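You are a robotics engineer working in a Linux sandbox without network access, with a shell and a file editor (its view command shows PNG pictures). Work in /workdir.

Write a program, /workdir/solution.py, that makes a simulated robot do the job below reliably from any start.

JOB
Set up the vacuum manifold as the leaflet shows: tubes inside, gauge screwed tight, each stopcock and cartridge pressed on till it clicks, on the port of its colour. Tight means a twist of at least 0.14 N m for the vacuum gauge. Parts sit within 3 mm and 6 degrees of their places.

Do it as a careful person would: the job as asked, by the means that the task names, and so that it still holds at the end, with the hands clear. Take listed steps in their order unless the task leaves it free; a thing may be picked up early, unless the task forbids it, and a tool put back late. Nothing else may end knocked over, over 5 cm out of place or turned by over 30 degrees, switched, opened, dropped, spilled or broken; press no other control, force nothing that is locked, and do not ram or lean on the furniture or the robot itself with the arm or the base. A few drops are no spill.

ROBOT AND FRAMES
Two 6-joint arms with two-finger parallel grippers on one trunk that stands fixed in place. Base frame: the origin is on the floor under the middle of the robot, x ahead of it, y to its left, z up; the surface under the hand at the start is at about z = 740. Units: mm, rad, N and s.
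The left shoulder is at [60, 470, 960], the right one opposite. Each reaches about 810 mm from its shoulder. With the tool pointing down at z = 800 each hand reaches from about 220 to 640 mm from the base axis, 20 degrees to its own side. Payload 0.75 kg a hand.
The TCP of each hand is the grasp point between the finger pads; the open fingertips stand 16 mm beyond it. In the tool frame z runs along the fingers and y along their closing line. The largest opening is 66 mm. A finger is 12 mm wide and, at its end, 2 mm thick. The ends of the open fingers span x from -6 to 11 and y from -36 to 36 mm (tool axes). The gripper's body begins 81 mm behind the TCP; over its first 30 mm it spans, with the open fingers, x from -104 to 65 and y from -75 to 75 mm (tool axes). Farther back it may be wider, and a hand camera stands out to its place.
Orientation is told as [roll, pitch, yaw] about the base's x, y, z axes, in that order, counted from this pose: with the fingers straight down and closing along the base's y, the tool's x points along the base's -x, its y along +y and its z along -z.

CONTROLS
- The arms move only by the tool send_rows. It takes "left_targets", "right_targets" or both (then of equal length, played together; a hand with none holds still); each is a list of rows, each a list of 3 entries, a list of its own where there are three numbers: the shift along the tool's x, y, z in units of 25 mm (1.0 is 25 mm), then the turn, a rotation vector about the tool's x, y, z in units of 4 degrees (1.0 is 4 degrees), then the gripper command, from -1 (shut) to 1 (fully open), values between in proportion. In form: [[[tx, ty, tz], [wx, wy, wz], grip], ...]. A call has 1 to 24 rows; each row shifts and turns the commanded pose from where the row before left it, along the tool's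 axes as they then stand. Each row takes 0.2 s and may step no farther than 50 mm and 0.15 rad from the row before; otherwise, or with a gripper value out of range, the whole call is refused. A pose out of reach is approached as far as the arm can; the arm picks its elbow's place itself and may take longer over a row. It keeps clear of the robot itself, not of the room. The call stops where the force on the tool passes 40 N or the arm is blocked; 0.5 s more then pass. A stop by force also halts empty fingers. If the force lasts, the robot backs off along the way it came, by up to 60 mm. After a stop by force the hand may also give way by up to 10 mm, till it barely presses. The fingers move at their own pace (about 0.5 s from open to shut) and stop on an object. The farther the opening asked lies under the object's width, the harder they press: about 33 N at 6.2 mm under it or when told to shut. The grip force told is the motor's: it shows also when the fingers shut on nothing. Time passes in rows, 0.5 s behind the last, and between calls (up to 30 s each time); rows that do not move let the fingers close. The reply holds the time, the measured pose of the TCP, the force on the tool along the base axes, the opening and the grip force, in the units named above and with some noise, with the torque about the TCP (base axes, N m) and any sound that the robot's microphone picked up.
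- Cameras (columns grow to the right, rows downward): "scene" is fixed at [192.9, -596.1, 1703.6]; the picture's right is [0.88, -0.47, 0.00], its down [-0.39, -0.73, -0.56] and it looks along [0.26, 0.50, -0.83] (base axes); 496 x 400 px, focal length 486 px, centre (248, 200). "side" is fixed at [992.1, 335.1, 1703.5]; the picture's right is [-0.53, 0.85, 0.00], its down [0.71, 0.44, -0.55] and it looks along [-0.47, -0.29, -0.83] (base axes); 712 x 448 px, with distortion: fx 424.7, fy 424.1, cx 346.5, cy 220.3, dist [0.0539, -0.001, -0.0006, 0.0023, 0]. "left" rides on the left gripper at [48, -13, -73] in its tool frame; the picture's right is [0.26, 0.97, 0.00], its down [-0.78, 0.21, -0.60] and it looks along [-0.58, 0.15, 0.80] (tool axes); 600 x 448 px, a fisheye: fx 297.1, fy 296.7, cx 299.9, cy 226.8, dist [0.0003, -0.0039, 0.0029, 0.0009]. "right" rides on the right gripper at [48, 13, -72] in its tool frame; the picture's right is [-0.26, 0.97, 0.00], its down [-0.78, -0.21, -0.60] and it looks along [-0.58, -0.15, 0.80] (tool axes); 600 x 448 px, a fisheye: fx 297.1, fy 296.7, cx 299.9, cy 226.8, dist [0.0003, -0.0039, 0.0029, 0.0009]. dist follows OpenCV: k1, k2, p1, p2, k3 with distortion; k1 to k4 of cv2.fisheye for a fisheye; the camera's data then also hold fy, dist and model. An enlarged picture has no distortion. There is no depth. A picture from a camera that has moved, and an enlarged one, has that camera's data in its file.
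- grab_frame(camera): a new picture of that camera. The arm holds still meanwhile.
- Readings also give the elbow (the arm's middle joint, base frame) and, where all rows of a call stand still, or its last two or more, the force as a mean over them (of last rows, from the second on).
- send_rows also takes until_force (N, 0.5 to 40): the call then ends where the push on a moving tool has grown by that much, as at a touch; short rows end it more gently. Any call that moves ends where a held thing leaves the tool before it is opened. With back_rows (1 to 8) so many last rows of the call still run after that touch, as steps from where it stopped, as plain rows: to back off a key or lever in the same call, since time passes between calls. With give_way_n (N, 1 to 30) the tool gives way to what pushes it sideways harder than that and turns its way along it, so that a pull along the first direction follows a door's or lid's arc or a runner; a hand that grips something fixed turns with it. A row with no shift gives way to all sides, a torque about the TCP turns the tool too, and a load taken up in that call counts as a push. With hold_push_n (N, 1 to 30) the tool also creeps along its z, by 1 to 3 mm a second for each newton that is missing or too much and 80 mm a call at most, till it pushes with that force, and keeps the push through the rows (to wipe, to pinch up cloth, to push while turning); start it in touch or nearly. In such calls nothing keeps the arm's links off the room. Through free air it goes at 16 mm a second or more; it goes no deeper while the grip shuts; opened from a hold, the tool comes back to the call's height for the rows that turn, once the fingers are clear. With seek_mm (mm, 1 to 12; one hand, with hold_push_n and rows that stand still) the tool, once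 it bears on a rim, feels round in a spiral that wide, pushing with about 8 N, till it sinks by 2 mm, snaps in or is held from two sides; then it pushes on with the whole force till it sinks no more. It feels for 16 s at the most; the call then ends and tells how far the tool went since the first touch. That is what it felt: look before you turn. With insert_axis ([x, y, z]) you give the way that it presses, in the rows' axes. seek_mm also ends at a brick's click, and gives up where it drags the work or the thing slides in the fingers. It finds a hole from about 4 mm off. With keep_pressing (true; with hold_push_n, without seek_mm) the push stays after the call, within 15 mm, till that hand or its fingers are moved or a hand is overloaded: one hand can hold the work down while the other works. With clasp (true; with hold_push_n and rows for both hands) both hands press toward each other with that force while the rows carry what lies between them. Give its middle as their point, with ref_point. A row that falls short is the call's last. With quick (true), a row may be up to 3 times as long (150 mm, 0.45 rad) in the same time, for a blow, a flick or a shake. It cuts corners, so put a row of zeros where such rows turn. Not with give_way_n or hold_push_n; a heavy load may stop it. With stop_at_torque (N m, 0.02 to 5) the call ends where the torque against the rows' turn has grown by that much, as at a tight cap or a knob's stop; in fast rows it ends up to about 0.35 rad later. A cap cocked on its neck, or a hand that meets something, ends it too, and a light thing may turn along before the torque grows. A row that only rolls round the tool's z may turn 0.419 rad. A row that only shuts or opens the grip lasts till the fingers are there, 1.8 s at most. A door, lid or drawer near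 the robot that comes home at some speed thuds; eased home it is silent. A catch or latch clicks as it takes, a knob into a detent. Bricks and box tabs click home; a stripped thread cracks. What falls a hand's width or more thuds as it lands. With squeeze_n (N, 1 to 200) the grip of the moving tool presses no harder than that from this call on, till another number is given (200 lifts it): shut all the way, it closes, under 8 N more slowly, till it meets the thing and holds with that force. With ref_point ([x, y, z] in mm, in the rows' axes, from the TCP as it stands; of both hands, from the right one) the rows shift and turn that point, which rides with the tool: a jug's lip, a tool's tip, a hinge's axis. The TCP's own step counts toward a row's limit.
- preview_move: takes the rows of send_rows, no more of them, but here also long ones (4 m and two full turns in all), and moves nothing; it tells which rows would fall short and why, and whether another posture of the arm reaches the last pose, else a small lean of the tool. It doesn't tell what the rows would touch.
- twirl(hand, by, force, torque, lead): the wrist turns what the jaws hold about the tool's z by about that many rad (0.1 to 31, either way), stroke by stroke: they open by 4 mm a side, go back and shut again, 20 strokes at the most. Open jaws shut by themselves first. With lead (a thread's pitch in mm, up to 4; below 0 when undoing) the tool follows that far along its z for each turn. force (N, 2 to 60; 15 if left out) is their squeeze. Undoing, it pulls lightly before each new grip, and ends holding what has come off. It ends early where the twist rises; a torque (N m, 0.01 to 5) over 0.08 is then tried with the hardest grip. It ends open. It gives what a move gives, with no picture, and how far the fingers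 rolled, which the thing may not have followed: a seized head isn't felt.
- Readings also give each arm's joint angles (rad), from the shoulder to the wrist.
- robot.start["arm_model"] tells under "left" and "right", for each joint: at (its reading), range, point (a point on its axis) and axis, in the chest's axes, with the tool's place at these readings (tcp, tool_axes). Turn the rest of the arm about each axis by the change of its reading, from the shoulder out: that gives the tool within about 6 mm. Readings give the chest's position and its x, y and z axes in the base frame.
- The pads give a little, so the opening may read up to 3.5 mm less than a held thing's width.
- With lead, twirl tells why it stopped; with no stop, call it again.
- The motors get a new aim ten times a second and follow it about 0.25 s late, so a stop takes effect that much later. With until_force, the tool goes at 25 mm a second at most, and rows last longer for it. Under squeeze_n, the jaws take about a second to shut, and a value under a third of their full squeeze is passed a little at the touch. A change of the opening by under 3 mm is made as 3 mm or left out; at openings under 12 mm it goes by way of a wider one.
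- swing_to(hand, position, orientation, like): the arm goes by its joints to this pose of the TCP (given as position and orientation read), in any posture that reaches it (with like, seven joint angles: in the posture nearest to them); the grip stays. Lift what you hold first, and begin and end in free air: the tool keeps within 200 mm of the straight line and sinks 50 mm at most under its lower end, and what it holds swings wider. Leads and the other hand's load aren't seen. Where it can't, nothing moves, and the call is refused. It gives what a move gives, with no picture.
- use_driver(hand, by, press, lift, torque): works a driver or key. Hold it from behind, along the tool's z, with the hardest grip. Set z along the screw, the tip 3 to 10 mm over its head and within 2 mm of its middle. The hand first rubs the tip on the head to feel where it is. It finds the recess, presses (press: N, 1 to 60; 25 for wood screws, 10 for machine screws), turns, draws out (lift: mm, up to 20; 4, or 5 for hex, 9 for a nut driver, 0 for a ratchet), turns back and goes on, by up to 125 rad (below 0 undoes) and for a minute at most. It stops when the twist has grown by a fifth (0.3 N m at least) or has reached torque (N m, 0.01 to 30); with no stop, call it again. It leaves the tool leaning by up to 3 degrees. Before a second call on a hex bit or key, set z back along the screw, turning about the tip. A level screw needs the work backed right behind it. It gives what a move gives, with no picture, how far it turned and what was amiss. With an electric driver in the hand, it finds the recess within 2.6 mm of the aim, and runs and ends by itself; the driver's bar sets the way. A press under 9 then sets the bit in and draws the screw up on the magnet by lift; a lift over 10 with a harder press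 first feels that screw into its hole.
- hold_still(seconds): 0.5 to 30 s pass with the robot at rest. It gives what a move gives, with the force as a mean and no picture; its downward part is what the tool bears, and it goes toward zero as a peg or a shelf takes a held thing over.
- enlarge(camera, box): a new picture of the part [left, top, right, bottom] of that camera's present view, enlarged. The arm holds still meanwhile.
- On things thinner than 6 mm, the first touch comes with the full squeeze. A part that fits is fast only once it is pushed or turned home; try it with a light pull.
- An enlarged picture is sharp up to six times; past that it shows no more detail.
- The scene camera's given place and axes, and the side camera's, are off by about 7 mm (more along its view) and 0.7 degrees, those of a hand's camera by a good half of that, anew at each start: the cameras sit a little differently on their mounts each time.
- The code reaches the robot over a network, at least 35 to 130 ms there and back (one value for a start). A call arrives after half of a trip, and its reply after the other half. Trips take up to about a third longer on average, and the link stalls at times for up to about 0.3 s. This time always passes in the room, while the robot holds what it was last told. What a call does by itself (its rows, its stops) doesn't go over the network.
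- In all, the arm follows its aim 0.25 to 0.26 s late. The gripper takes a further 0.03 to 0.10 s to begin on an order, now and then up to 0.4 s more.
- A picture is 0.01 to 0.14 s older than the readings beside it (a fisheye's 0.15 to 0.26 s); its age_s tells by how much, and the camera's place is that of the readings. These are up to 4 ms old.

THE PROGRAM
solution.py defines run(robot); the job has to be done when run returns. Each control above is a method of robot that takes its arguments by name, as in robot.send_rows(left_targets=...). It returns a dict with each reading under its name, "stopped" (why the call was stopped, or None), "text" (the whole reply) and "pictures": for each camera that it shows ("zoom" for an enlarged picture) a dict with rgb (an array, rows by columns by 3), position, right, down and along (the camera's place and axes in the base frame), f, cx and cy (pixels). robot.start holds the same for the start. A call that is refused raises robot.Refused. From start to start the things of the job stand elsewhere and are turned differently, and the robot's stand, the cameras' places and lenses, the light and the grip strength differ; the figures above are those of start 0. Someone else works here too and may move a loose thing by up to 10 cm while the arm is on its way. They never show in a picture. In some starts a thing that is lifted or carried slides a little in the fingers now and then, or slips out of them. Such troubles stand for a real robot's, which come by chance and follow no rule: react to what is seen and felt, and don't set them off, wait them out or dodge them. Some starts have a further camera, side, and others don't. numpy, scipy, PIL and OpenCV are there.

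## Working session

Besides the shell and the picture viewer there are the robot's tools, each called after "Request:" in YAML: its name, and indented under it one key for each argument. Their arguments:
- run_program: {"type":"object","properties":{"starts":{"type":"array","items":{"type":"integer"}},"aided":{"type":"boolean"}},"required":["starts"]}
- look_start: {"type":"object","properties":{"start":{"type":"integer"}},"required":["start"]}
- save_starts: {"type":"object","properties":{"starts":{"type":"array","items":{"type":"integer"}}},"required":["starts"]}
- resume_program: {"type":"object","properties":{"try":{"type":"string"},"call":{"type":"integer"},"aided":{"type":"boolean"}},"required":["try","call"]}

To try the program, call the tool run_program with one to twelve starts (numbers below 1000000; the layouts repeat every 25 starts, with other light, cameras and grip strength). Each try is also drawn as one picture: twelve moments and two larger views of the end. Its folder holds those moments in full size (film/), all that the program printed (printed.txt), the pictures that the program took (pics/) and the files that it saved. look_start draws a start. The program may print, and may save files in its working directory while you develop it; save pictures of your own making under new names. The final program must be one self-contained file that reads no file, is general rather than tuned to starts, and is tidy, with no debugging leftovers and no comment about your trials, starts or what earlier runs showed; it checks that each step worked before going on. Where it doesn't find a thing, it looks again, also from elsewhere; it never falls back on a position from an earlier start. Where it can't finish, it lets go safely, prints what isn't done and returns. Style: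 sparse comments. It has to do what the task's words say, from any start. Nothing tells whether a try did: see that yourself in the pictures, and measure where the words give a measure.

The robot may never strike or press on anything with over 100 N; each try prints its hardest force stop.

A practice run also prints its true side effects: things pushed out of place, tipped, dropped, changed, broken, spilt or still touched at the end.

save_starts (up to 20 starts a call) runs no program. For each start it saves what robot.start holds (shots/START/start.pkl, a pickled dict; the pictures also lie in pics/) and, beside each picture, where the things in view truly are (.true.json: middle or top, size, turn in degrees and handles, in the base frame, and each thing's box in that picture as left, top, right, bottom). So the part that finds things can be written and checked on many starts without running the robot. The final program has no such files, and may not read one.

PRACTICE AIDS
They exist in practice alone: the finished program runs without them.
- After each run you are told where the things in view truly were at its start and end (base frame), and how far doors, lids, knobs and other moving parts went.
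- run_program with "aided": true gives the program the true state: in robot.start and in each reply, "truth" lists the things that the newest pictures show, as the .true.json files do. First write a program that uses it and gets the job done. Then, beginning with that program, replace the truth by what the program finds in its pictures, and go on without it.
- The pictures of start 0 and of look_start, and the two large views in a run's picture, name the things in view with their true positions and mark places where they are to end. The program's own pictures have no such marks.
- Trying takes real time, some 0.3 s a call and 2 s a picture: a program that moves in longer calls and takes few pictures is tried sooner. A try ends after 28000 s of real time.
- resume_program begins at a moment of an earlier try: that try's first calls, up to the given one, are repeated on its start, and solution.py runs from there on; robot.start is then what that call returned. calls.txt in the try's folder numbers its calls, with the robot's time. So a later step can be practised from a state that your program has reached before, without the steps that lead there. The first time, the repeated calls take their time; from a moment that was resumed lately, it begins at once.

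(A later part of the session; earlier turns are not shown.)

Request:
run_program:
  starts: [0]

```text
start 0: the program ran to its end; ended at 96 s after 50 calls; force stops 1, the hardest at 40 N; side effects: sp tank is still touched; picture: runs/012_start0/film.png
truly, at the start (base frame, mm): manifold tank middle [463.0, 67.0, 793.0], turned -68.0 degrees; tube carrier middle [404.0, 356.0, 786.0], turned -118.0 degrees; manifold lid middle [621.0, 362.0, 763.0], turned -88.0 degrees; collection tube middle [682.0, -258.0, 787.0], turned -104.0 degrees; collection tube middle [672.0, -297.0, 787.0], turned -104.0 degrees; collection tube middle [663.0, -336.0, 787.0], turned -104.0 degrees; collection tube middle [653.0, -375.0, 787.0], turned -104.0 degrees; collection tube middle [643.0, -414.0, 787.0], turned -104.0 degrees; red stopcock middle [357.0, -212.0, 764.0], turned -98.0 degrees; red cartridge middle [558.0, -243.0, 782.0], turned -89.0 degrees; yellow stopcock middle [346.0, -292.0, 764.0], turned -98.0 degrees; yellow cartridge middle [556.0, -123.0, 782.0], turned -89.0 degrees; green stopcock middle [368.0, -133.0, 764.0], turned -98.0 degrees; green cartridge middle [558.0, -283.0, 782.0], turned -89.0 degrees; blue stopcock middle [362.0, -173.0, 764.0], turned -98.0 degrees; blue cartridge middle [557.0, -203.0, 782.0], turned -89.0 degrees
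truly, at the end (base frame, mm): manifold tank middle [454.0, 68.0, 793.0], turned -69.0 degrees; tube carrier middle [404.0, 356.0, 786.0], turned -118.0 degrees; manifold lid middle [621.0, 362.0, 763.0], turned -88.0 degrees; collection tube middle [682.0, -258.0, 787.0], turned -104.0 degrees; collection tube middle [672.0, -297.0, 787.0], turned -104.0 degrees; collection tube middle [663.0, -336.0, 787.0], turned -104.0 degrees; collection tube middle [653.0, -375.0, 787.0], turned -104.0 degrees; collection tube middle [643.0, -414.0, 787.0], turned -104.0 degrees; red stopcock middle [357.0, -212.0, 764.0], turned -98.0 degrees; red cartridge middle [558.0, -243.0, 782.0], turned -89.0 degrees; yellow stopcock middle [346.0, -292.0, 764.0], turned -98.0 degrees; yellow cartridge middle [556.0, -123.0, 782.0], turned -89.0 degrees; green stopcock middle [368.0, -133.0, 764.0], turned -98.0 degrees; green cartridge middle [558.0, -283.0, 782.0], turned -89.0 degrees; blue stopcock middle [362.0, -173.0, 764.0], turned -98.0 degrees; blue cartridge middle [557.0, -203.0, 782.0], turned -89.0 degrees
,''))
                                    ~~~~~~~~~~~~~~~~~^^^^^^^^^^^^^^^^^
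  File "/workdir/core.py", line 1167, in draw_tank
    self.send({arm: arm.rows_along([arm.solve(T @ grips[arm]) for T in poses], push) for arm in self.arms})
    ~~~~~~~~~^^^^^^^^^^^^^^^^^^^^^^^^^^^^^^^^^^^^^^^^^^^^^^^^^^^^^^^^^^^^^^^^^^^^^^^^^^^^^^^^^^^^^^^^^^^^^^
  File "/workdir/core.py", line 757, in send
    raise Stopped(reply['stopped'])
core.Stopped: stopped in row 4 (right hand): the force on the tool passed its limit at 40 N (the readings are from after the stop); the commanded pose is now the measured one
```

```bash
cd /workdir && sed 's/ bias.*//; s/array//g; s/  */ /g' runs/012_start0/log.txt | grep -v -E "^\[[0-9]\] |^\[[12][0-9]\] (trav|lens)" | cut -c1-210
```

```text
[11] hunt left tank (([466.9, 66.5, 739.8]), -70.0, 'lean 0.5', '0.99 0.80') all 0.99/0.80 0.82/0.73 0.65/0.90 0.32/0.99 0.51/1.00 0.64/0.71 0.32/0.78 0.37/0.99 0.4s
[13] measure left tube carrier (([409.2, 355.8, 739. ]), -119.4, 'lean 0.1') sc 0.96 sh 0.98 n 498 d [-0.9 -1. -1. ] [0.2 0.2 0.2] 0.1s
[15] measure left lid (([626.6, 362.7, 740.8]), -88.8, 'lean 0.1') sc 0.97 sh 0.95 n 667 d [-1.7 -0.6 0.6] [-0. -0.1 -0.1] 0.1s
[17] measure left tank (([466.3, 65. , 740.6]), -68.8, 'lean 0.2') sc 0.96 sh 0.89 n 494 d [0.9 0.3 0.6] [ 0.1 0.2 -0. ] 0.1s
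[22] hunt right stopcock rack (([ 358.5, -215.1, 735.3]), -100.0, 'lean 0.6', '0.79 1.00') all 0.79/1.00 0.62/1.00 0.60/1.00 0.60/1.00 0.60/1.00 0.59/1.00 0.38/1.00 0.49/1.00 1.0s
[22] hunt right cartridge rack (([ 558.1, -213.2, 739. ]), -90.8, 'lean 0.7', '0.89 0.59') all 0.46/0.90 0.88/0.59 0.43/0.91 0.57/0.98 0.70/0.78 0.30/0.89 0.89/0.59 0.22/0.83 1.0s
[22] hunt right tube rack None all 0.47/0.77 0.60/0.76 0.21/0.79 0.63/0.86 0.58/0.80 0.79/0.17 0.18/0.95 0.29/0.40 1.1s
[24] hunt right tube rack (([ 662.7, -342.3, 740. ]), -106.4, 'lean 1.2', '0.76 0.92') all 0.74/0.91 0.67/0.46 0.69/0.87 0.65/0.78 0.76/0.92 0.54/0.56 0.71/0.86 0.37/0.90 1.2s
[26] measure right stopcock rack (([ 361.1, -212.9, 740. ]), -98.6, 'lean 0.1') sc 0.96 sh 0.98 n 557 d [ 2.6 -2.5 0.1] [-0.1 -0.3 -0.2] 0.1s
[28] measure right cartridge rack (([ 562.5, -204.6, 740.1]), -89.2, 'lean 0.1') sc 0.91 sh 0.93 n 686 d [-2.2 0.7 0.2] [-0.3 0.1 -0. ] 0.2s
[30] measure right tube rack (([ 668.6, -339. , 740.2]), -104.1, 'lean 0.1') sc 0.85 sh 0.81 n 524 d [1.1 1.6 0.3] [-0. 0.2 0. ] 0.1s
[31] travel right [369.2 38.6 940.4] miss [-1.1 -0.7 0.5] 0.1 deg gap 65.9 str 560 q5 1.20
[32] measure right tank (([467.5, 65.9, 740.7]), -68.4, 'lean 0.3') sc 0.86 sh 0.79 n 378 d [2.2 3.6 1.5] [0.5 0.1 0.4] 0.1s
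[34] travel right [ 330.1 -422.7 989.8] miss [0.3 0.9 2.3] 0.6 deg gap 65.9 str 359 q5 1.33
[34] checkpoint prepare
[34] ===== draw_tank
[34] tank_place [320. 50. 740.] -80.0 1.0s
[35] travel left [421.2 182.8 881.5] miss [ 0.4 0.7 -2.5] 0.5 deg gap 65.9 str 476 q5 1.16
[36] measure left tank (([465.7, 68.6, 740.5]), -68.3, 'lean 0.2') sc 0.90 sh 0.53 n 269 d [-1.2 1. 0.5] [-0.2 -0.4 0.1] 0.1s
[37] slide left [419.1 185.7 877.1] miss [-0.3 -0. -1.5] 0.4 deg gap 34.0 str 473 q5 1.14
[38] slide left [419.1 185.7 841.1] miss [ 0.2 0. -1.2] 0.3 deg gap 34.0 str 466 q5 1.04
[39] measure left tank (([465.5, 68.5, 738.4]), -68.2, 'lean 0.8') sc 0.92 sh 0.42 n 232 d [-0.1 0.4 -2.1] [ 0.6 -0.7 0.1] 0.1s
[40] slide left [417.7 185.9 838.1] miss [-0.4 -0.3 -0.9] 0.3 deg gap 34.0 str 461 q5 1.00
[41] travel right [507.7 -50. 880.5] miss [ 0.5 -0.8 -0.5] 0.3 deg gap 65.9 str 563 q5 1.08
[42] measure right tank (([467.6, 70.9, 738.2]), -67.9, 'lean 0.9') sc 0.90 sh 0.55 n 271 d [-1.7 4. -2. ] [0.5 0.8 0.2] 0.1s
[43] slide right [510.8 -48.7 872.8] miss [-1.1 -1.4 -3.1] 0.7 deg gap 34.0 str 561 q5 1.05
[44] slide right [510.8 -48.7 836.8] miss [0.6 0.1 0.5] 0.4 deg gap 34.0 str 556 q5 0.95
[45] measure right tank (([466.4, 70.2, 740.1]), -67.8, 'lean 0.5') sc 0.95 sh 0.44 n 230 d [-0.8 0.6 0.2] [0.2 0.5 0.2] 0.1s
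[46] slide right [510. -48.6 839.4] miss [-0.8 -1. -3. ] 0.2 deg gap 34.0 str 557 q5 0.96
[47] slide right [510. -48.6 839.4] miss [-0. -0.6 0.7] 0.2 deg gap 34.0 str 557 q5 0.98
[48] jaws [('left', 0.0, 7.8, 33.1, ([417.6, 186.2, 838.8])), ('right', 0.0, 7.8, 32.8, ([509.8, -48.7, 840.3]))]
[50] >> send_rows stopped in row 4 (right hand): the force on the tool passed its limit at 40 N (the readings are from after the stop); the commanded pose is now the measured one | stops so far: 1, the hardest 
[50] Traceback (most recent call last):
 File "/workdir/dev.py", line 95, in steps
 log('=====',n); p=n.split(':'); getattr(job,p[0])(*map(int,p[1:])); checkpoint(job,n.replace(':',''))
 ~~~~~~~~~~~~~~~~~^^^^^^^^^^^^^^^^^
 File "/workdir/core.py", line 1167, in draw_tank
 self.send({arm: arm.rows_along([arm.solve(T @ grips[arm]) for T in poses], push) for arm in self.arms})
 ~~~~~~~~~^^^^^^^^^^^^^^^^^^^^^^^^^^^^^^^^^^^^^^^^^^^^^^^^^^^^^^^^^^^^^^^^^^^^^^^^^^^^^^^^^^^^^^^^^^^^^^
 File "/workdir/core.py", line 757, in send
 raise Stopped(reply['stopped'])
core.Stopped: stopped in row 4 (right hand): the force on the tool passed its limit at 40 N (the readings are from after the stop); the commanded pose is now the measured one

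[50] calib left [ 0.4 0.2 -0.1 0.2 0.1 -0.4] [ 2.8 -0.7 -2.2] [ 0.1 0.1 -1.2]
[50] calib right [ 0.2 0.1 -0.2 -0.5 -0.8 -0.6] [ 1.9 2.6 -0.5] [ 0.1 -0. -1.6]
[50] thing tank [466.3 69.6 740.1 -68. 740. ]
[50] thing tube carrier [ 405.9 358.6 739.5 -118. 740. ]
[50] thing lid [623.6 365.6 740.4 -88. 740. ]
[50] thing stopcock rack [ 360.7 -207.9 740.1 -97.7 740. ]
[50] thing cartridge rack [ 560.6 -200.1 739.9 -88.8 740. ]
[50] thing tube rack [ 667.3 -333.3 739.7 -103.6 740. ]
```

```bash
cd /workdir; ls; wc -l src/*.py dev.py solution.py; cat build.sh; cat dev.py; cat solution.py
```

```text
__pycache__
ba.py
build.sh
core.py
dev.py
kin.py
models.py
mont.py
pics
runs
shots
solution.py
src
start0
t.py
t2.py
tmp
vis.py
   98 src/a_geometry.py
  209 src/b_shapes.py
  167 src/c_vision.py
  148 src/d_arm.py
  104 src/e_room.py
  252 src/f_skills.py
  272 src/g_job.py
   97 dev.py
    5 solution.py
 1352 total
#!/bin/bash
cd /workdir && cat src/[a-g]_*.py > core.py && python3 -m pyflakes core.py 2>/dev/null; python3 -c "import core"
"""Development harness: logging, overlays and checkpoints around core.py."""
import sys, os, time, pickle, traceback, numpy as np, cv2
import core
from core import *
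np.set_printoptions(precision=1,suppress=True,linewidth=200,legacy='1.25')
N={'call':0,'pic':0}
def overlay(view,shape,X,im=None,k=1):
    if im is None: im=cv2.resize(view.rgb[...,::-1].astype(np.uint8),None,fx=k,fy=k,interpolation=cv2.INTER_CUBIC)
    P,uv,n,w,sh=view.edges(shape,X)
    if len(P):
        off,f=view.nearest_edge(uv,n,3,2.0)
        for p,o,g in zip(uv,off,f): cv2.circle(im,tuple((((p+.5)*k-.5)*16).astype(int)),18,(0,255,0) if g and abs(o)<1.1 else (0,0,255),-1,cv2.LINE_AA,4)
    return im
def save(name,im):
    os.makedirs('ov',exist_ok=True); cv2.imwrite(f"ov/{N['call']:03d}_{name}.jpg",im,[1,90])
class Proxy:
    def __init__(s,robot): s.r=robot; s.start=robot.start; s.Refused=robot.Refused
    def __getattr__(s,k):
        f=getattr(s.r,k)
        def g(**kw):
            N['call']+=1
            r=f(**kw)
            if 'truth' in r: N['truth']=r['truth']
            extra=[l for l in r['text'].split('\n') if l and not l.startswith(('time_s','left_','right_','chest','left joints','right joints')) and k not in('enlarge','grab_frame')]
            if extra or r.get('stopped'): log('  >>',k,r.get('stopped'),'|',' / '.join(extra)[:400])
            return r
        return g
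def log(*a): print(f"[{N['call']}]",*a,file=open('log.txt','a'),flush=True)
def wrapm(cls,name,after):
    f=getattr(cls,name)
    def g(s,*a,**k):
        t=time.process_time(); r=f(s,*a,**k); after(s,r,time.process_time()-t,*a,**k); return r
    setattr(cls,name,g)
_init=Fit.__init__
def finit(s,view,shape,X,*a,**k):
    _init(s,view,shape,X,*a,**k); s.view,s.shape,s.X0=view,shape,X; N.setdefault('fits',[]).append(s); N['fits']=N['fits'][-12:]
Fit.__init__=finit
def bestfit(view=None):
    v=view or N['fits'][-1].view; sh=N['fits'][-1].shape
    return max([f for f in N['fits'] if f.view is v and f.shape is sh],key=lambda f:f.score)
def a_lens(s,r,t,arm):
    f=bestfit(); log('lens',arm.side,r,'%.2f'%f.score,arm.lens[:3,3],np.degrees(rotvec(arm.lens[:3,:3])),'%.1fs'%t); save('lens',overlay(f.view,f.shape,f.X))
def a_hunt(s,r,t,arm,view,thing,*a):
    fs=[f for f in N['fits'] if f.view is view and f.shape is N['fits'][-1].shape]
    log('hunt',arm.side,thing.name,None if r is None else ((view.camera@r.X)[:3,3],round(yaw_of(view.camera@r.X),1),'lean %.1f'%lean_of(view.camera@r.X),'%.2f %.2f'%(r.score,r.share)),'all',' '.join('%.2f/%.2f'%(f.score,f.share) for f in fs),'%.1fs'%t)
    f=r or bestfit(view); save('hunt_'+thing.name.replace(' ','_'),overlay(view,f.shape,f.X))
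def a_measure(s,r,t,arm,thing,*a,**k):
    f=bestfit(); d=untwist(inv(N['pred'])@f.X)
    log('measure',arm.side,thing.name,'FAIL' if r is None else (r[:3,3],round(yaw_of(r),1),'lean %.1f'%lean_of(r)),'sc %.2f sh %.2f n %d'%(f.score,f.share,f.count),'d',d[:3],np.degrees(d[3:]),'%.1fs'%t)
    save(thing.name.replace(' ','_'),overlay(f.view,f.shape,f.X))
_m=Skills.measure
def m2(s,arm,thing,*a,**k):
    N['pred']=inv(arm.place()@arm.lens)@thing.pose; return _m(s,arm,thing,*a,**k)
Skills.measure=m2
wrapm(Skills,'calibrate_lens',a_lens); wrapm(Skills,'hunt',a_hunt); wrapm(Skills,'measure',a_measure)
def a_move(name):
    def f(s,r,t,arm,goal,*a,**k):
        h=arm.place(); log(name,arm.side,goal[:3,3],'miss',h[:3,3]-goal[:3,3],'%.1f deg'%np.degrees(apart(h,goal)[1]),'gap',arm.gap,'str %.0f'%arm.stretch(goal),'q5 %.2f'%arm.q[4],'bias',arm.bias*1000)
    return f
for n in ('travel','slide'): wrapm(Skills,n,a_move(n))
def report(job):
    for arm in job.arms: log('calib',arm.side,np.degrees(arm.offsets),arm.flange[:3,3],np.degrees(rotvec(arm.flange[:3,:3])))
    for t in job.room.things: log('thing',t.name,t.spot)
def checkpoint(job,name):
    rb=job.robot; job.robot=None
    for a in job.arms: a.robot=None
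    keep={k:job.__dict__.pop(k) for k in ('view','fit') if k in job.__dict__}
    pickle.dump((N['call'],job),open(f'ck_{name}.pkl','wb'))
    job.robot=rb; job.__dict__.update(keep); log('checkpoint',name)
def restore(robot,f):
    N['call'],job=pickle.load(open(f,'rb')); job.robot=Proxy(robot)
    kinds={k.name:k for k in (TUBE,STOPCOCK,CARTRIDGE,GAUGE)}
    for t,b in zip(job.room.things,Room(job.arms).things):
        t.body=b.body; t.parts={k:(kinds[v[0].name],v[1]) for k,v in t.parts.items()}
    return job
def a_inspect(s,r,t,arm,*a,**k):
    f=bestfit(); H=arm.lens@f.X; d=untwist(inv(N['held'])@H); p=apply(H,arm.held.point)
    log('inspect',arm.held.name,r,'sc %.2f sh %.2f n %d'%(f.score,f.share,f.count),'pinch',p,'tip d',H[:3,3]-N['held'][:3,3],'rot',np.degrees(N['held'][:3,:3]@d[3:]),'lean %.1f'%lean_of(arm.place()@H),'gap',arm.gap,'%.1fs'%t)
    save('held_'+arm.held.name.replace(' ','_'),overlay(f.view,f.shape,f.X))
_i=Handling.inspect
def i2(s,arm,*a,**k):
    N['held']=arm.held.pose.copy(); return _i(s,arm,*a,**k)
Handling.inspect=i2
wrapm(Handling,'inspect',a_inspect)
def frc(arm): return np.array(arm.reply.get(arm.side+'_mean force') or arm.reply[arm.side+'_contact_force'])
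def a_lower(s,r,t,arm,goal,height,push=0,**k):
    d=untwist(inv(goal)@arm.place()@arm.held.pose); log('lower to',round(height,1),'push',push,'got',d[:3],np.degrees(d[3:]),'F',frc(arm),'gap',arm.gap)
wrapm(Handling,'lower',a_lower)
wrapm(Skills,'jaws',lambda s,r,t,*a:log('jaws',[(x.side,o,x.gap,x.reply[x.side+'_grasp_force'],x.place()[:3,3]) for x,o in a]))
wrapm(Job,'tank_place',lambda s,r,t:log('tank_place',r[:3,3],yaw_of(r),'%.1fs'%t))
wrapm(Job,'take',lambda s,r,t,*a:log('took',a[1],getattr(s,'choice',None),'%.1fs'%t))
def steps(job,names):
    try:
        for n in names:
            log('=====',n); p=n.split(':'); getattr(job,p[0])(*map(int,p[1:])); checkpoint(job,n.replace(':',''))
    except Exception: log(traceback.format_exc()); print(traceback.format_exc()[-600:])
    report(job)
import sys; sys.path.insert(0,'/workdir')
from dev import *
def run(robot):
    job=Job(Proxy(robot))
    steps(job,['prepare','draw_tank','put_carrier','put_tube:0'])
```

```bash
cd /workdir; cat src/a_geometry.py src/b_shapes.py
```

```text
"""Sets up the vacuum manifold: carrier, tubes, lid, gauge, stopcocks, cartridges.

Things are found by fitting their edges to the hand cameras' pictures, and the same fits calibrate the arms.
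Lengths are in mm, poses are 4 x 4 matrices, headings and tilts are in degrees.
"""
import itertools

import cv2
import numpy as np
from scipy.optimize import linear_sum_assignment
from scipy.spatial import ConvexHull
from scipy.spatial.transform import Rotation

TABLE = 740.0
UP = np.array([0.0, 0.0, 1.0])
DOWN = np.diag([-1.0, 1.0, -1.0])


class Failed(Exception):
    """A step cannot be finished."""


# ---------------------------------------------------------------- geometry

def rot(vector):
    return cv2.Rodrigues(np.array(vector, float))[0]


def rotvec(R):
    axis = np.array([R[2, 1] - R[1, 2], R[0, 2] - R[2, 0], R[1, 0] - R[0, 1]]) / 2
    sine, cosine = np.linalg.norm(axis), (np.trace(R) - 1) / 2
    if cosine < -0.9:
        return Rotation.from_matrix(R).as_rotvec()
    return axis * (np.arctan2(sine, cosine) / sine if sine > 1e-12 else 1.0)


def pose(R, position):
    T = np.eye(4)
    T[:3, :3], T[:3, 3] = R, position
    return T


def inv(T):
    return pose(T[:3, :3].T, -T[:3, :3].T @ T[:3, 3])


def shift(x=0.0, y=0.0, z=0.0):
    return pose(np.eye(3), [x, y, z])


def spin(degrees):
    return pose(rot([0, 0, np.radians(degrees)]), [0, 0, 0])


def twist(step):
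    return pose(rot(step[3:]), step[:3])


def untwist(T):
    return np.r_[T[:3, 3], rotvec(T[:3, :3])]


def apply(T, points):
    return np.asarray(points, float) @ T[:3, :3].T + T[:3, 3]


def unit(v):
    return v / (np.linalg.norm(v, axis=-1, keepdims=True) + 1e-12)


def wrap(degrees):
    return (degrees + 180) % 360 - 180


def yaw_of(T):
    return np.degrees(np.arctan2(T[1, 0], T[0, 0]))


def lean_of(T):
    return np.degrees(np.arccos(np.clip(T[2, 2], -1, 1)))


def tool(heading, tilt, position=(0, 0, 0)):
    """A tool pose whose fingers lean from straight down toward the heading."""
    return pose(rot([0, 0, np.radians(heading)]) @ rot([0, -np.radians(tilt), 0]) @ DOWN, position)


def between(A, B, share):
    turn = rotvec(A[:3, :3].T @ B[:3, :3])
    return pose(A[:3, :3] @ rot(turn * share), A[:3, 3] + (B[:3, 3] - A[:3, 3]) * share)


def apart(A, B):
    """Distance (mm) and angle (rad) between two poses."""
    step = untwist(inv(A) @ B)
    return np.linalg.norm(step[:3]), np.linalg.norm(step[3:])


# ---------------------------------------------------------------- shapes

class Shape:
    """Edges to look for, and convex solids (as planes) that hide edges or stand in the way."""

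    def __init__(self, pitch=2.5):
        self.pitch, self.weight = pitch, 1.0
        self.points, self.dirs, self.weights = np.zeros((0, 3)), np.zeros((0, 3)), np.zeros(0)
        self.flanks, self.solids, self.glass = [], [], []

    def faint(self, weight):
        """Edges added from here on count this much."""
        self.weight = weight
        return self

    def edge(self, points, dirs, weights=None):
        self.points = np.vstack([self.points, points])
        self.dirs = np.vstack([self.dirs, dirs])
        self.weights = np.r_[self.weights, np.full(len(points), self.weight) if weights is None else weights]
        return self

    def steps(self, length):
        count = max(2, int(length / self.pitch))
        return (np.arange(count) + 0.5) / count

    def line(self, a, b):
        span = np.subtract(b, a, dtype=float)
        steps = self.steps(np.linalg.norm(span))
        return self.edge(a + np.outer(steps, span), np.tile(unit(span), (len(steps), 1)))

    def ring(self, z, r, x=0.0, y=0.0):
        angle = 2 * np.pi * self.steps(2 * np.pi * r)
        c, s = np.cos(angle), np.sin(angle)
        return self.edge(np.c_[x + r * c, y + r * s, z + 0 * c], np.c_[-s, c, 0 * c])

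    def rect(self, x0, x1, y0, y1, z, corner=0.0):
        for x, y in ((x0, y0), (x1, y1)):
            self.line((x0 + corner, y, z), (x1 - corner, y, z)).line((x, y0 + corner, z), (x, y1 - corner, z))
        return self

    def posts(self, x0, x1, y0, y1, z0, z1):
        for x, y in itertools.product((x0, x1), (y0, y1)):
            self.line((x, y, z0), (x, y, z1))
        return self

    def flank(self, z0, z1, r, x=0.0, y=0.0):
        """The two sides of an upright cylinder, wherever it is seen from."""
        self.flanks += [(x, y, z0 + (z1 - z0) * step, r, self.weight) for step in self.steps(z1 - z0)]
        return self

    def box(self, x0, x1, y0, y1, z0, z1, glass=False):
        planes = np.c_[np.vstack([-np.eye(3), np.eye(3)]), [x0, y0, z0, -x1, -y1, -z1]]
        (self.glass if glass else self.solids).append(planes)
        return self

    def drum(self, z0, z1, r, x=0.0, y=0.0, glass=False):
        angle = np.arange(12) * np.pi / 6
        c, s = np.cos(angle), np.sin(angle)
        planes = np.vstack([np.c_[c, s, 0 * c, -(0.97 * r + c * x + s * y)], [0, 0, -1, z0], [0, 0, 1, -z1]])
        (self.glass if glass else self.solids).append(planes)
        return self

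    def rod(self, z0, z1, r, x=0.0, y=0.0):
        return self.drum(z0, z1, r, x, y).flank(z0, z1, r, x, y).ring(z0, r, x, y).ring(z1, r, x, y)

    def hull(self, points):
        self.solids.append(np.unique(ConvexHull(points).equations.round(6), axis=0))
        return self

    def add(self, other, x=0.0, y=0.0, z=0.0):
        offset = np.array([x, y, z], float)
        for mine, theirs in ((self.solids, other.solids), (self.glass, other.glass)):
            mine += [np.c_[p[:, :3], p[:, 3] - p[:, :3] @ offset] for p in theirs]
        self.flanks += [(a + x, b + y, c + z, r, weight) for a, b, c, r, weight in other.flanks]
        return self.edge(other.points + offset, other.dirs, other.weights)

    def corners(self):
        """Some points on the outside, down to the foot."""
        points = self.points[::8]
        return np.vstack([points, points * [1, 1, 0]])

    def opaque(self):
        shape = Shape()
        shape.solids = self.solids + self.glass
        return shape

    def outline(self, eye):
        """Points, directions and weights of the edges as they lie for this eye."""
        x, y, z, r, weights = np.reshape(self.flanks, (-1, 5)).T
        toward = np.arctan2(eye[1] - y, eye[0] - x)
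        spread = np.arccos(np.minimum(r / np.hypot(eye[0] - x, eye[1] - y), 1))
        sides = [np.c_[x + r * np.cos(a), y + r * np.sin(a), z] for a in (toward - spread, toward + spread)]
        return (np.vstack([self.points] + sides), np.vstack([self.dirs, np.tile(UP, (2 * len(x), 1))]),
                np.r_[self.weights, weights, weights])

    def hides(self, points, eye, grow):
        hidden = np.zeros(len(points), bool)
        for planes in self.solids:
            start = points @ planes[:, :3].T + planes[:, 3] - grow
            slope = planes[:, :3] @ eye + planes[:, 3] - grow - start
            slope[np.abs(slope) < 1e-9] = 1e-9
            cross = -start / slope
            hidden |= np.where(slope < 0, cross, 0).max(1).clip(0) < np.where(slope > 0, cross, 1).min(1).clip(None, 1)
        return hidden

    def distance(self, points):
        """A lower bound on the distance from the nearest point to the solids."""
        return min([(points @ p[:, :3].T + p[:, 3]).max(1).min() for p in self.solids + self.glass], default=np.inf)


def finger_edges(gap):
    shape = Shape(1.3)
    for side in (1, -1):
        y = side * gap / 2
        shape.line((4, y, 16), (-4, y, 16))
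        shape.line((5.25, y + side * 3.04, 14), (13.2, y + side * 19.9, -25))
        shape.line((-5.45, y + side * 0.09, 14), (-25.15, y + side * 5.61, -40))
    return shape


# Cuts through a finger: z, least and greatest x, inner and outer y beyond half the opening.
FINGER = [(16, -5, 5, 0, 2.2), (-25, -19.7, 13.2, 4, 19.9), (-33, -22.6, 25, 5, 30), (-62, -33, 25, 7.8, 34)]


def finger_corners(gap, side, cuts):
    return [(x, side * (gap / 2 + y), z) for z, x0, x1, y0, y1 in cuts for x in (x0, x1) for y in (y0, y1)]


def finger_solids(gap):
    shape = Shape()
    for side, i in itertools.product((1, -1), range(len(FINGER) - 1)):
        shape.hull(finger_corners(gap, side, FINGER[i:i + 2]))
    return shape


def hand_points(gap, lens):
    """Points on the outside of a gripper with its cameras."""
    cuts = [np.array(a) + (np.array(b) - a) * t
            for a, b, n in zip(FINGER, FINGER[1:], (8, 1, 3)) for t in np.arange(n + 1) / n]
    fingers = finger_corners(gap, 1, cuts) + finger_corners(gap, -1, cuts)
    body = list(itertools.product((-30, 0, 30), np.linspace(-75, 75, 7), (-81, -111)))
    housing = list(itertools.product((-104, -70), (-25, 0, 25), (-95, -140)))
    camera = lens + np.array(list(itertools.product((-12, 3, 18), (-14, 0, 14), (7, -18))))
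    return np.vstack([fingers, body, housing, camera])


PORTS = [(-100.0 + 35 * i, -15.0) for i in range(5)]
GAUGE_PORT = (100.0, -15.0)
PORT_TOP = 47.0
RIM = 105.0
TANK_FLOOR = 10.0
LID_PLUG = 9.0
HOLE_TOP = 51.0
KNOB = (0.0, 18.0, 77.0)
BAR = (-3.0, -15.2, 29.0)


def tank_shape():
    shape = Shape().rect(-130, 130, -58, 58, RIM).rect(-121.4, 121.4, -49.1, 49.1, RIM).faint(0.5)
    for a, b in itertools.product((-110, 110), (-40, 40)):
        shape.rect(a - 10, a + 10, b - 10, b + 10, 1.5)
    for wall in ((-130, -122, -58, 58), (122, 130, -58, 58), (-130, 130, -58, -50), (-130, 130, 50, 58)):
        shape.box(*wall, 0, RIM, glass=True).box(*wall, RIM - 2, RIM)
    return shape


def carrier_shape():
    shape = Shape().rect(-119, 119, -47, 47, 4, corner=9).box(-119, 119, -47, 47, 0, 4)
    for x, y in PORTS:
        shape.ring(HOLE_TOP, 8.7, x, y)
    block = (-117, 57, -31, 1)
    shape.rect(*block, HOLE_TOP).box(*block, 4, HOLE_TOP).faint(0.6).posts(*block, 4, HOLE_TOP)
    x, y = KNOB[:2]
    shape.flank(4, 66, 6, x, y).drum(4, 70, 6, x, y).flank(70, 89.5, 9, x, y).drum(70, 89.5, 9, x, y)
    return shape.ring(92, 6.5, x, y).drum(89, 92, 6.5, x, y)


def lid_shape():
    shape = Shape().rect(-130, 130, -58, 58, 21, corner=4).box(-130, 130, -58, 58, LID_PLUG, 21)
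    for (x, y), outer, inner in zip(PORTS + [GAUGE_PORT], [8.4] * 5 + [9.9], [4.6] * 5 + [6.6]):
        shape.faint(1.0).rod(36, PORT_TOP, outer, x, y).faint(0.5).ring(PORT_TOP, inner, x, y)
    bar = (-117.3, 117.3, -29.9, -0.5)
    return shape.rect(*bar, 36, corner=3).box(*bar, 21, 36).box(-121, 121, -49, 49, 0, LID_PLUG)


def rack_shape(x0, x1, height):
    shape = Shape().rect(x0, x1, -22, 22, height).box(x0, x1, -22, 22, 0, height)
    return shape.faint(0.6).rect(x0, x1, -22, 22, 0).posts(x0, x1, -22, 22, 0, height)


class Kind:
    """A kind of part, standing upright with its foot at the origin."""

    def __init__(self, name, shape, length, radius, grip, slots, foot, paint=None):
        self.name, self.shape, self.length, self.radius = name, shape, length, radius
        self.grip, self.slots, self.foot, self.paint = grip, slots, foot, paint


SLOTS = [-80.0, -40.0, 0.0, 40.0, 80.0]
TUBE = Kind('tube', Shape(1.5).faint(0.4).drum(0, 85, 8, glass=True).flank(8, 62, 8).rod(62, 78.2, 8).flank(78.2, 85, 8)
            .ring(85, 8), 85, 8, 70, SLOTS, 5)
STOPCOCK = Kind('stopcock', Shape(1.2).rod(9, 35, 7).drum(0, 9, 2).box(-8.5, 9.5, -4, 4, 15, 24)
                .box(9, 12.5, -1.8, 1.8, 12, 28), 35, 7, 25, SLOTS, 7, (32, 7))
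CARTRIDGE = Kind('cartridge', Shape(1.5).rod(39, 60, 7.85).rod(73, 75, 10.45).ring(75, 6.7)
                 .drum(10, 73, 7.75, glass=True).drum(0, 10, 2, glass=True), 75, 7.75, 55, SLOTS, 5, (50, 7.85))
GAUGE = Kind('gauge', Shape(1.5).drum(23, 41.5, 20).flank(23, 41.5, 20).ring(23, 20).ring(43.4, 18).drum(0, 23, 6),
             43.4, 20, 32, [137.0], 7)
```

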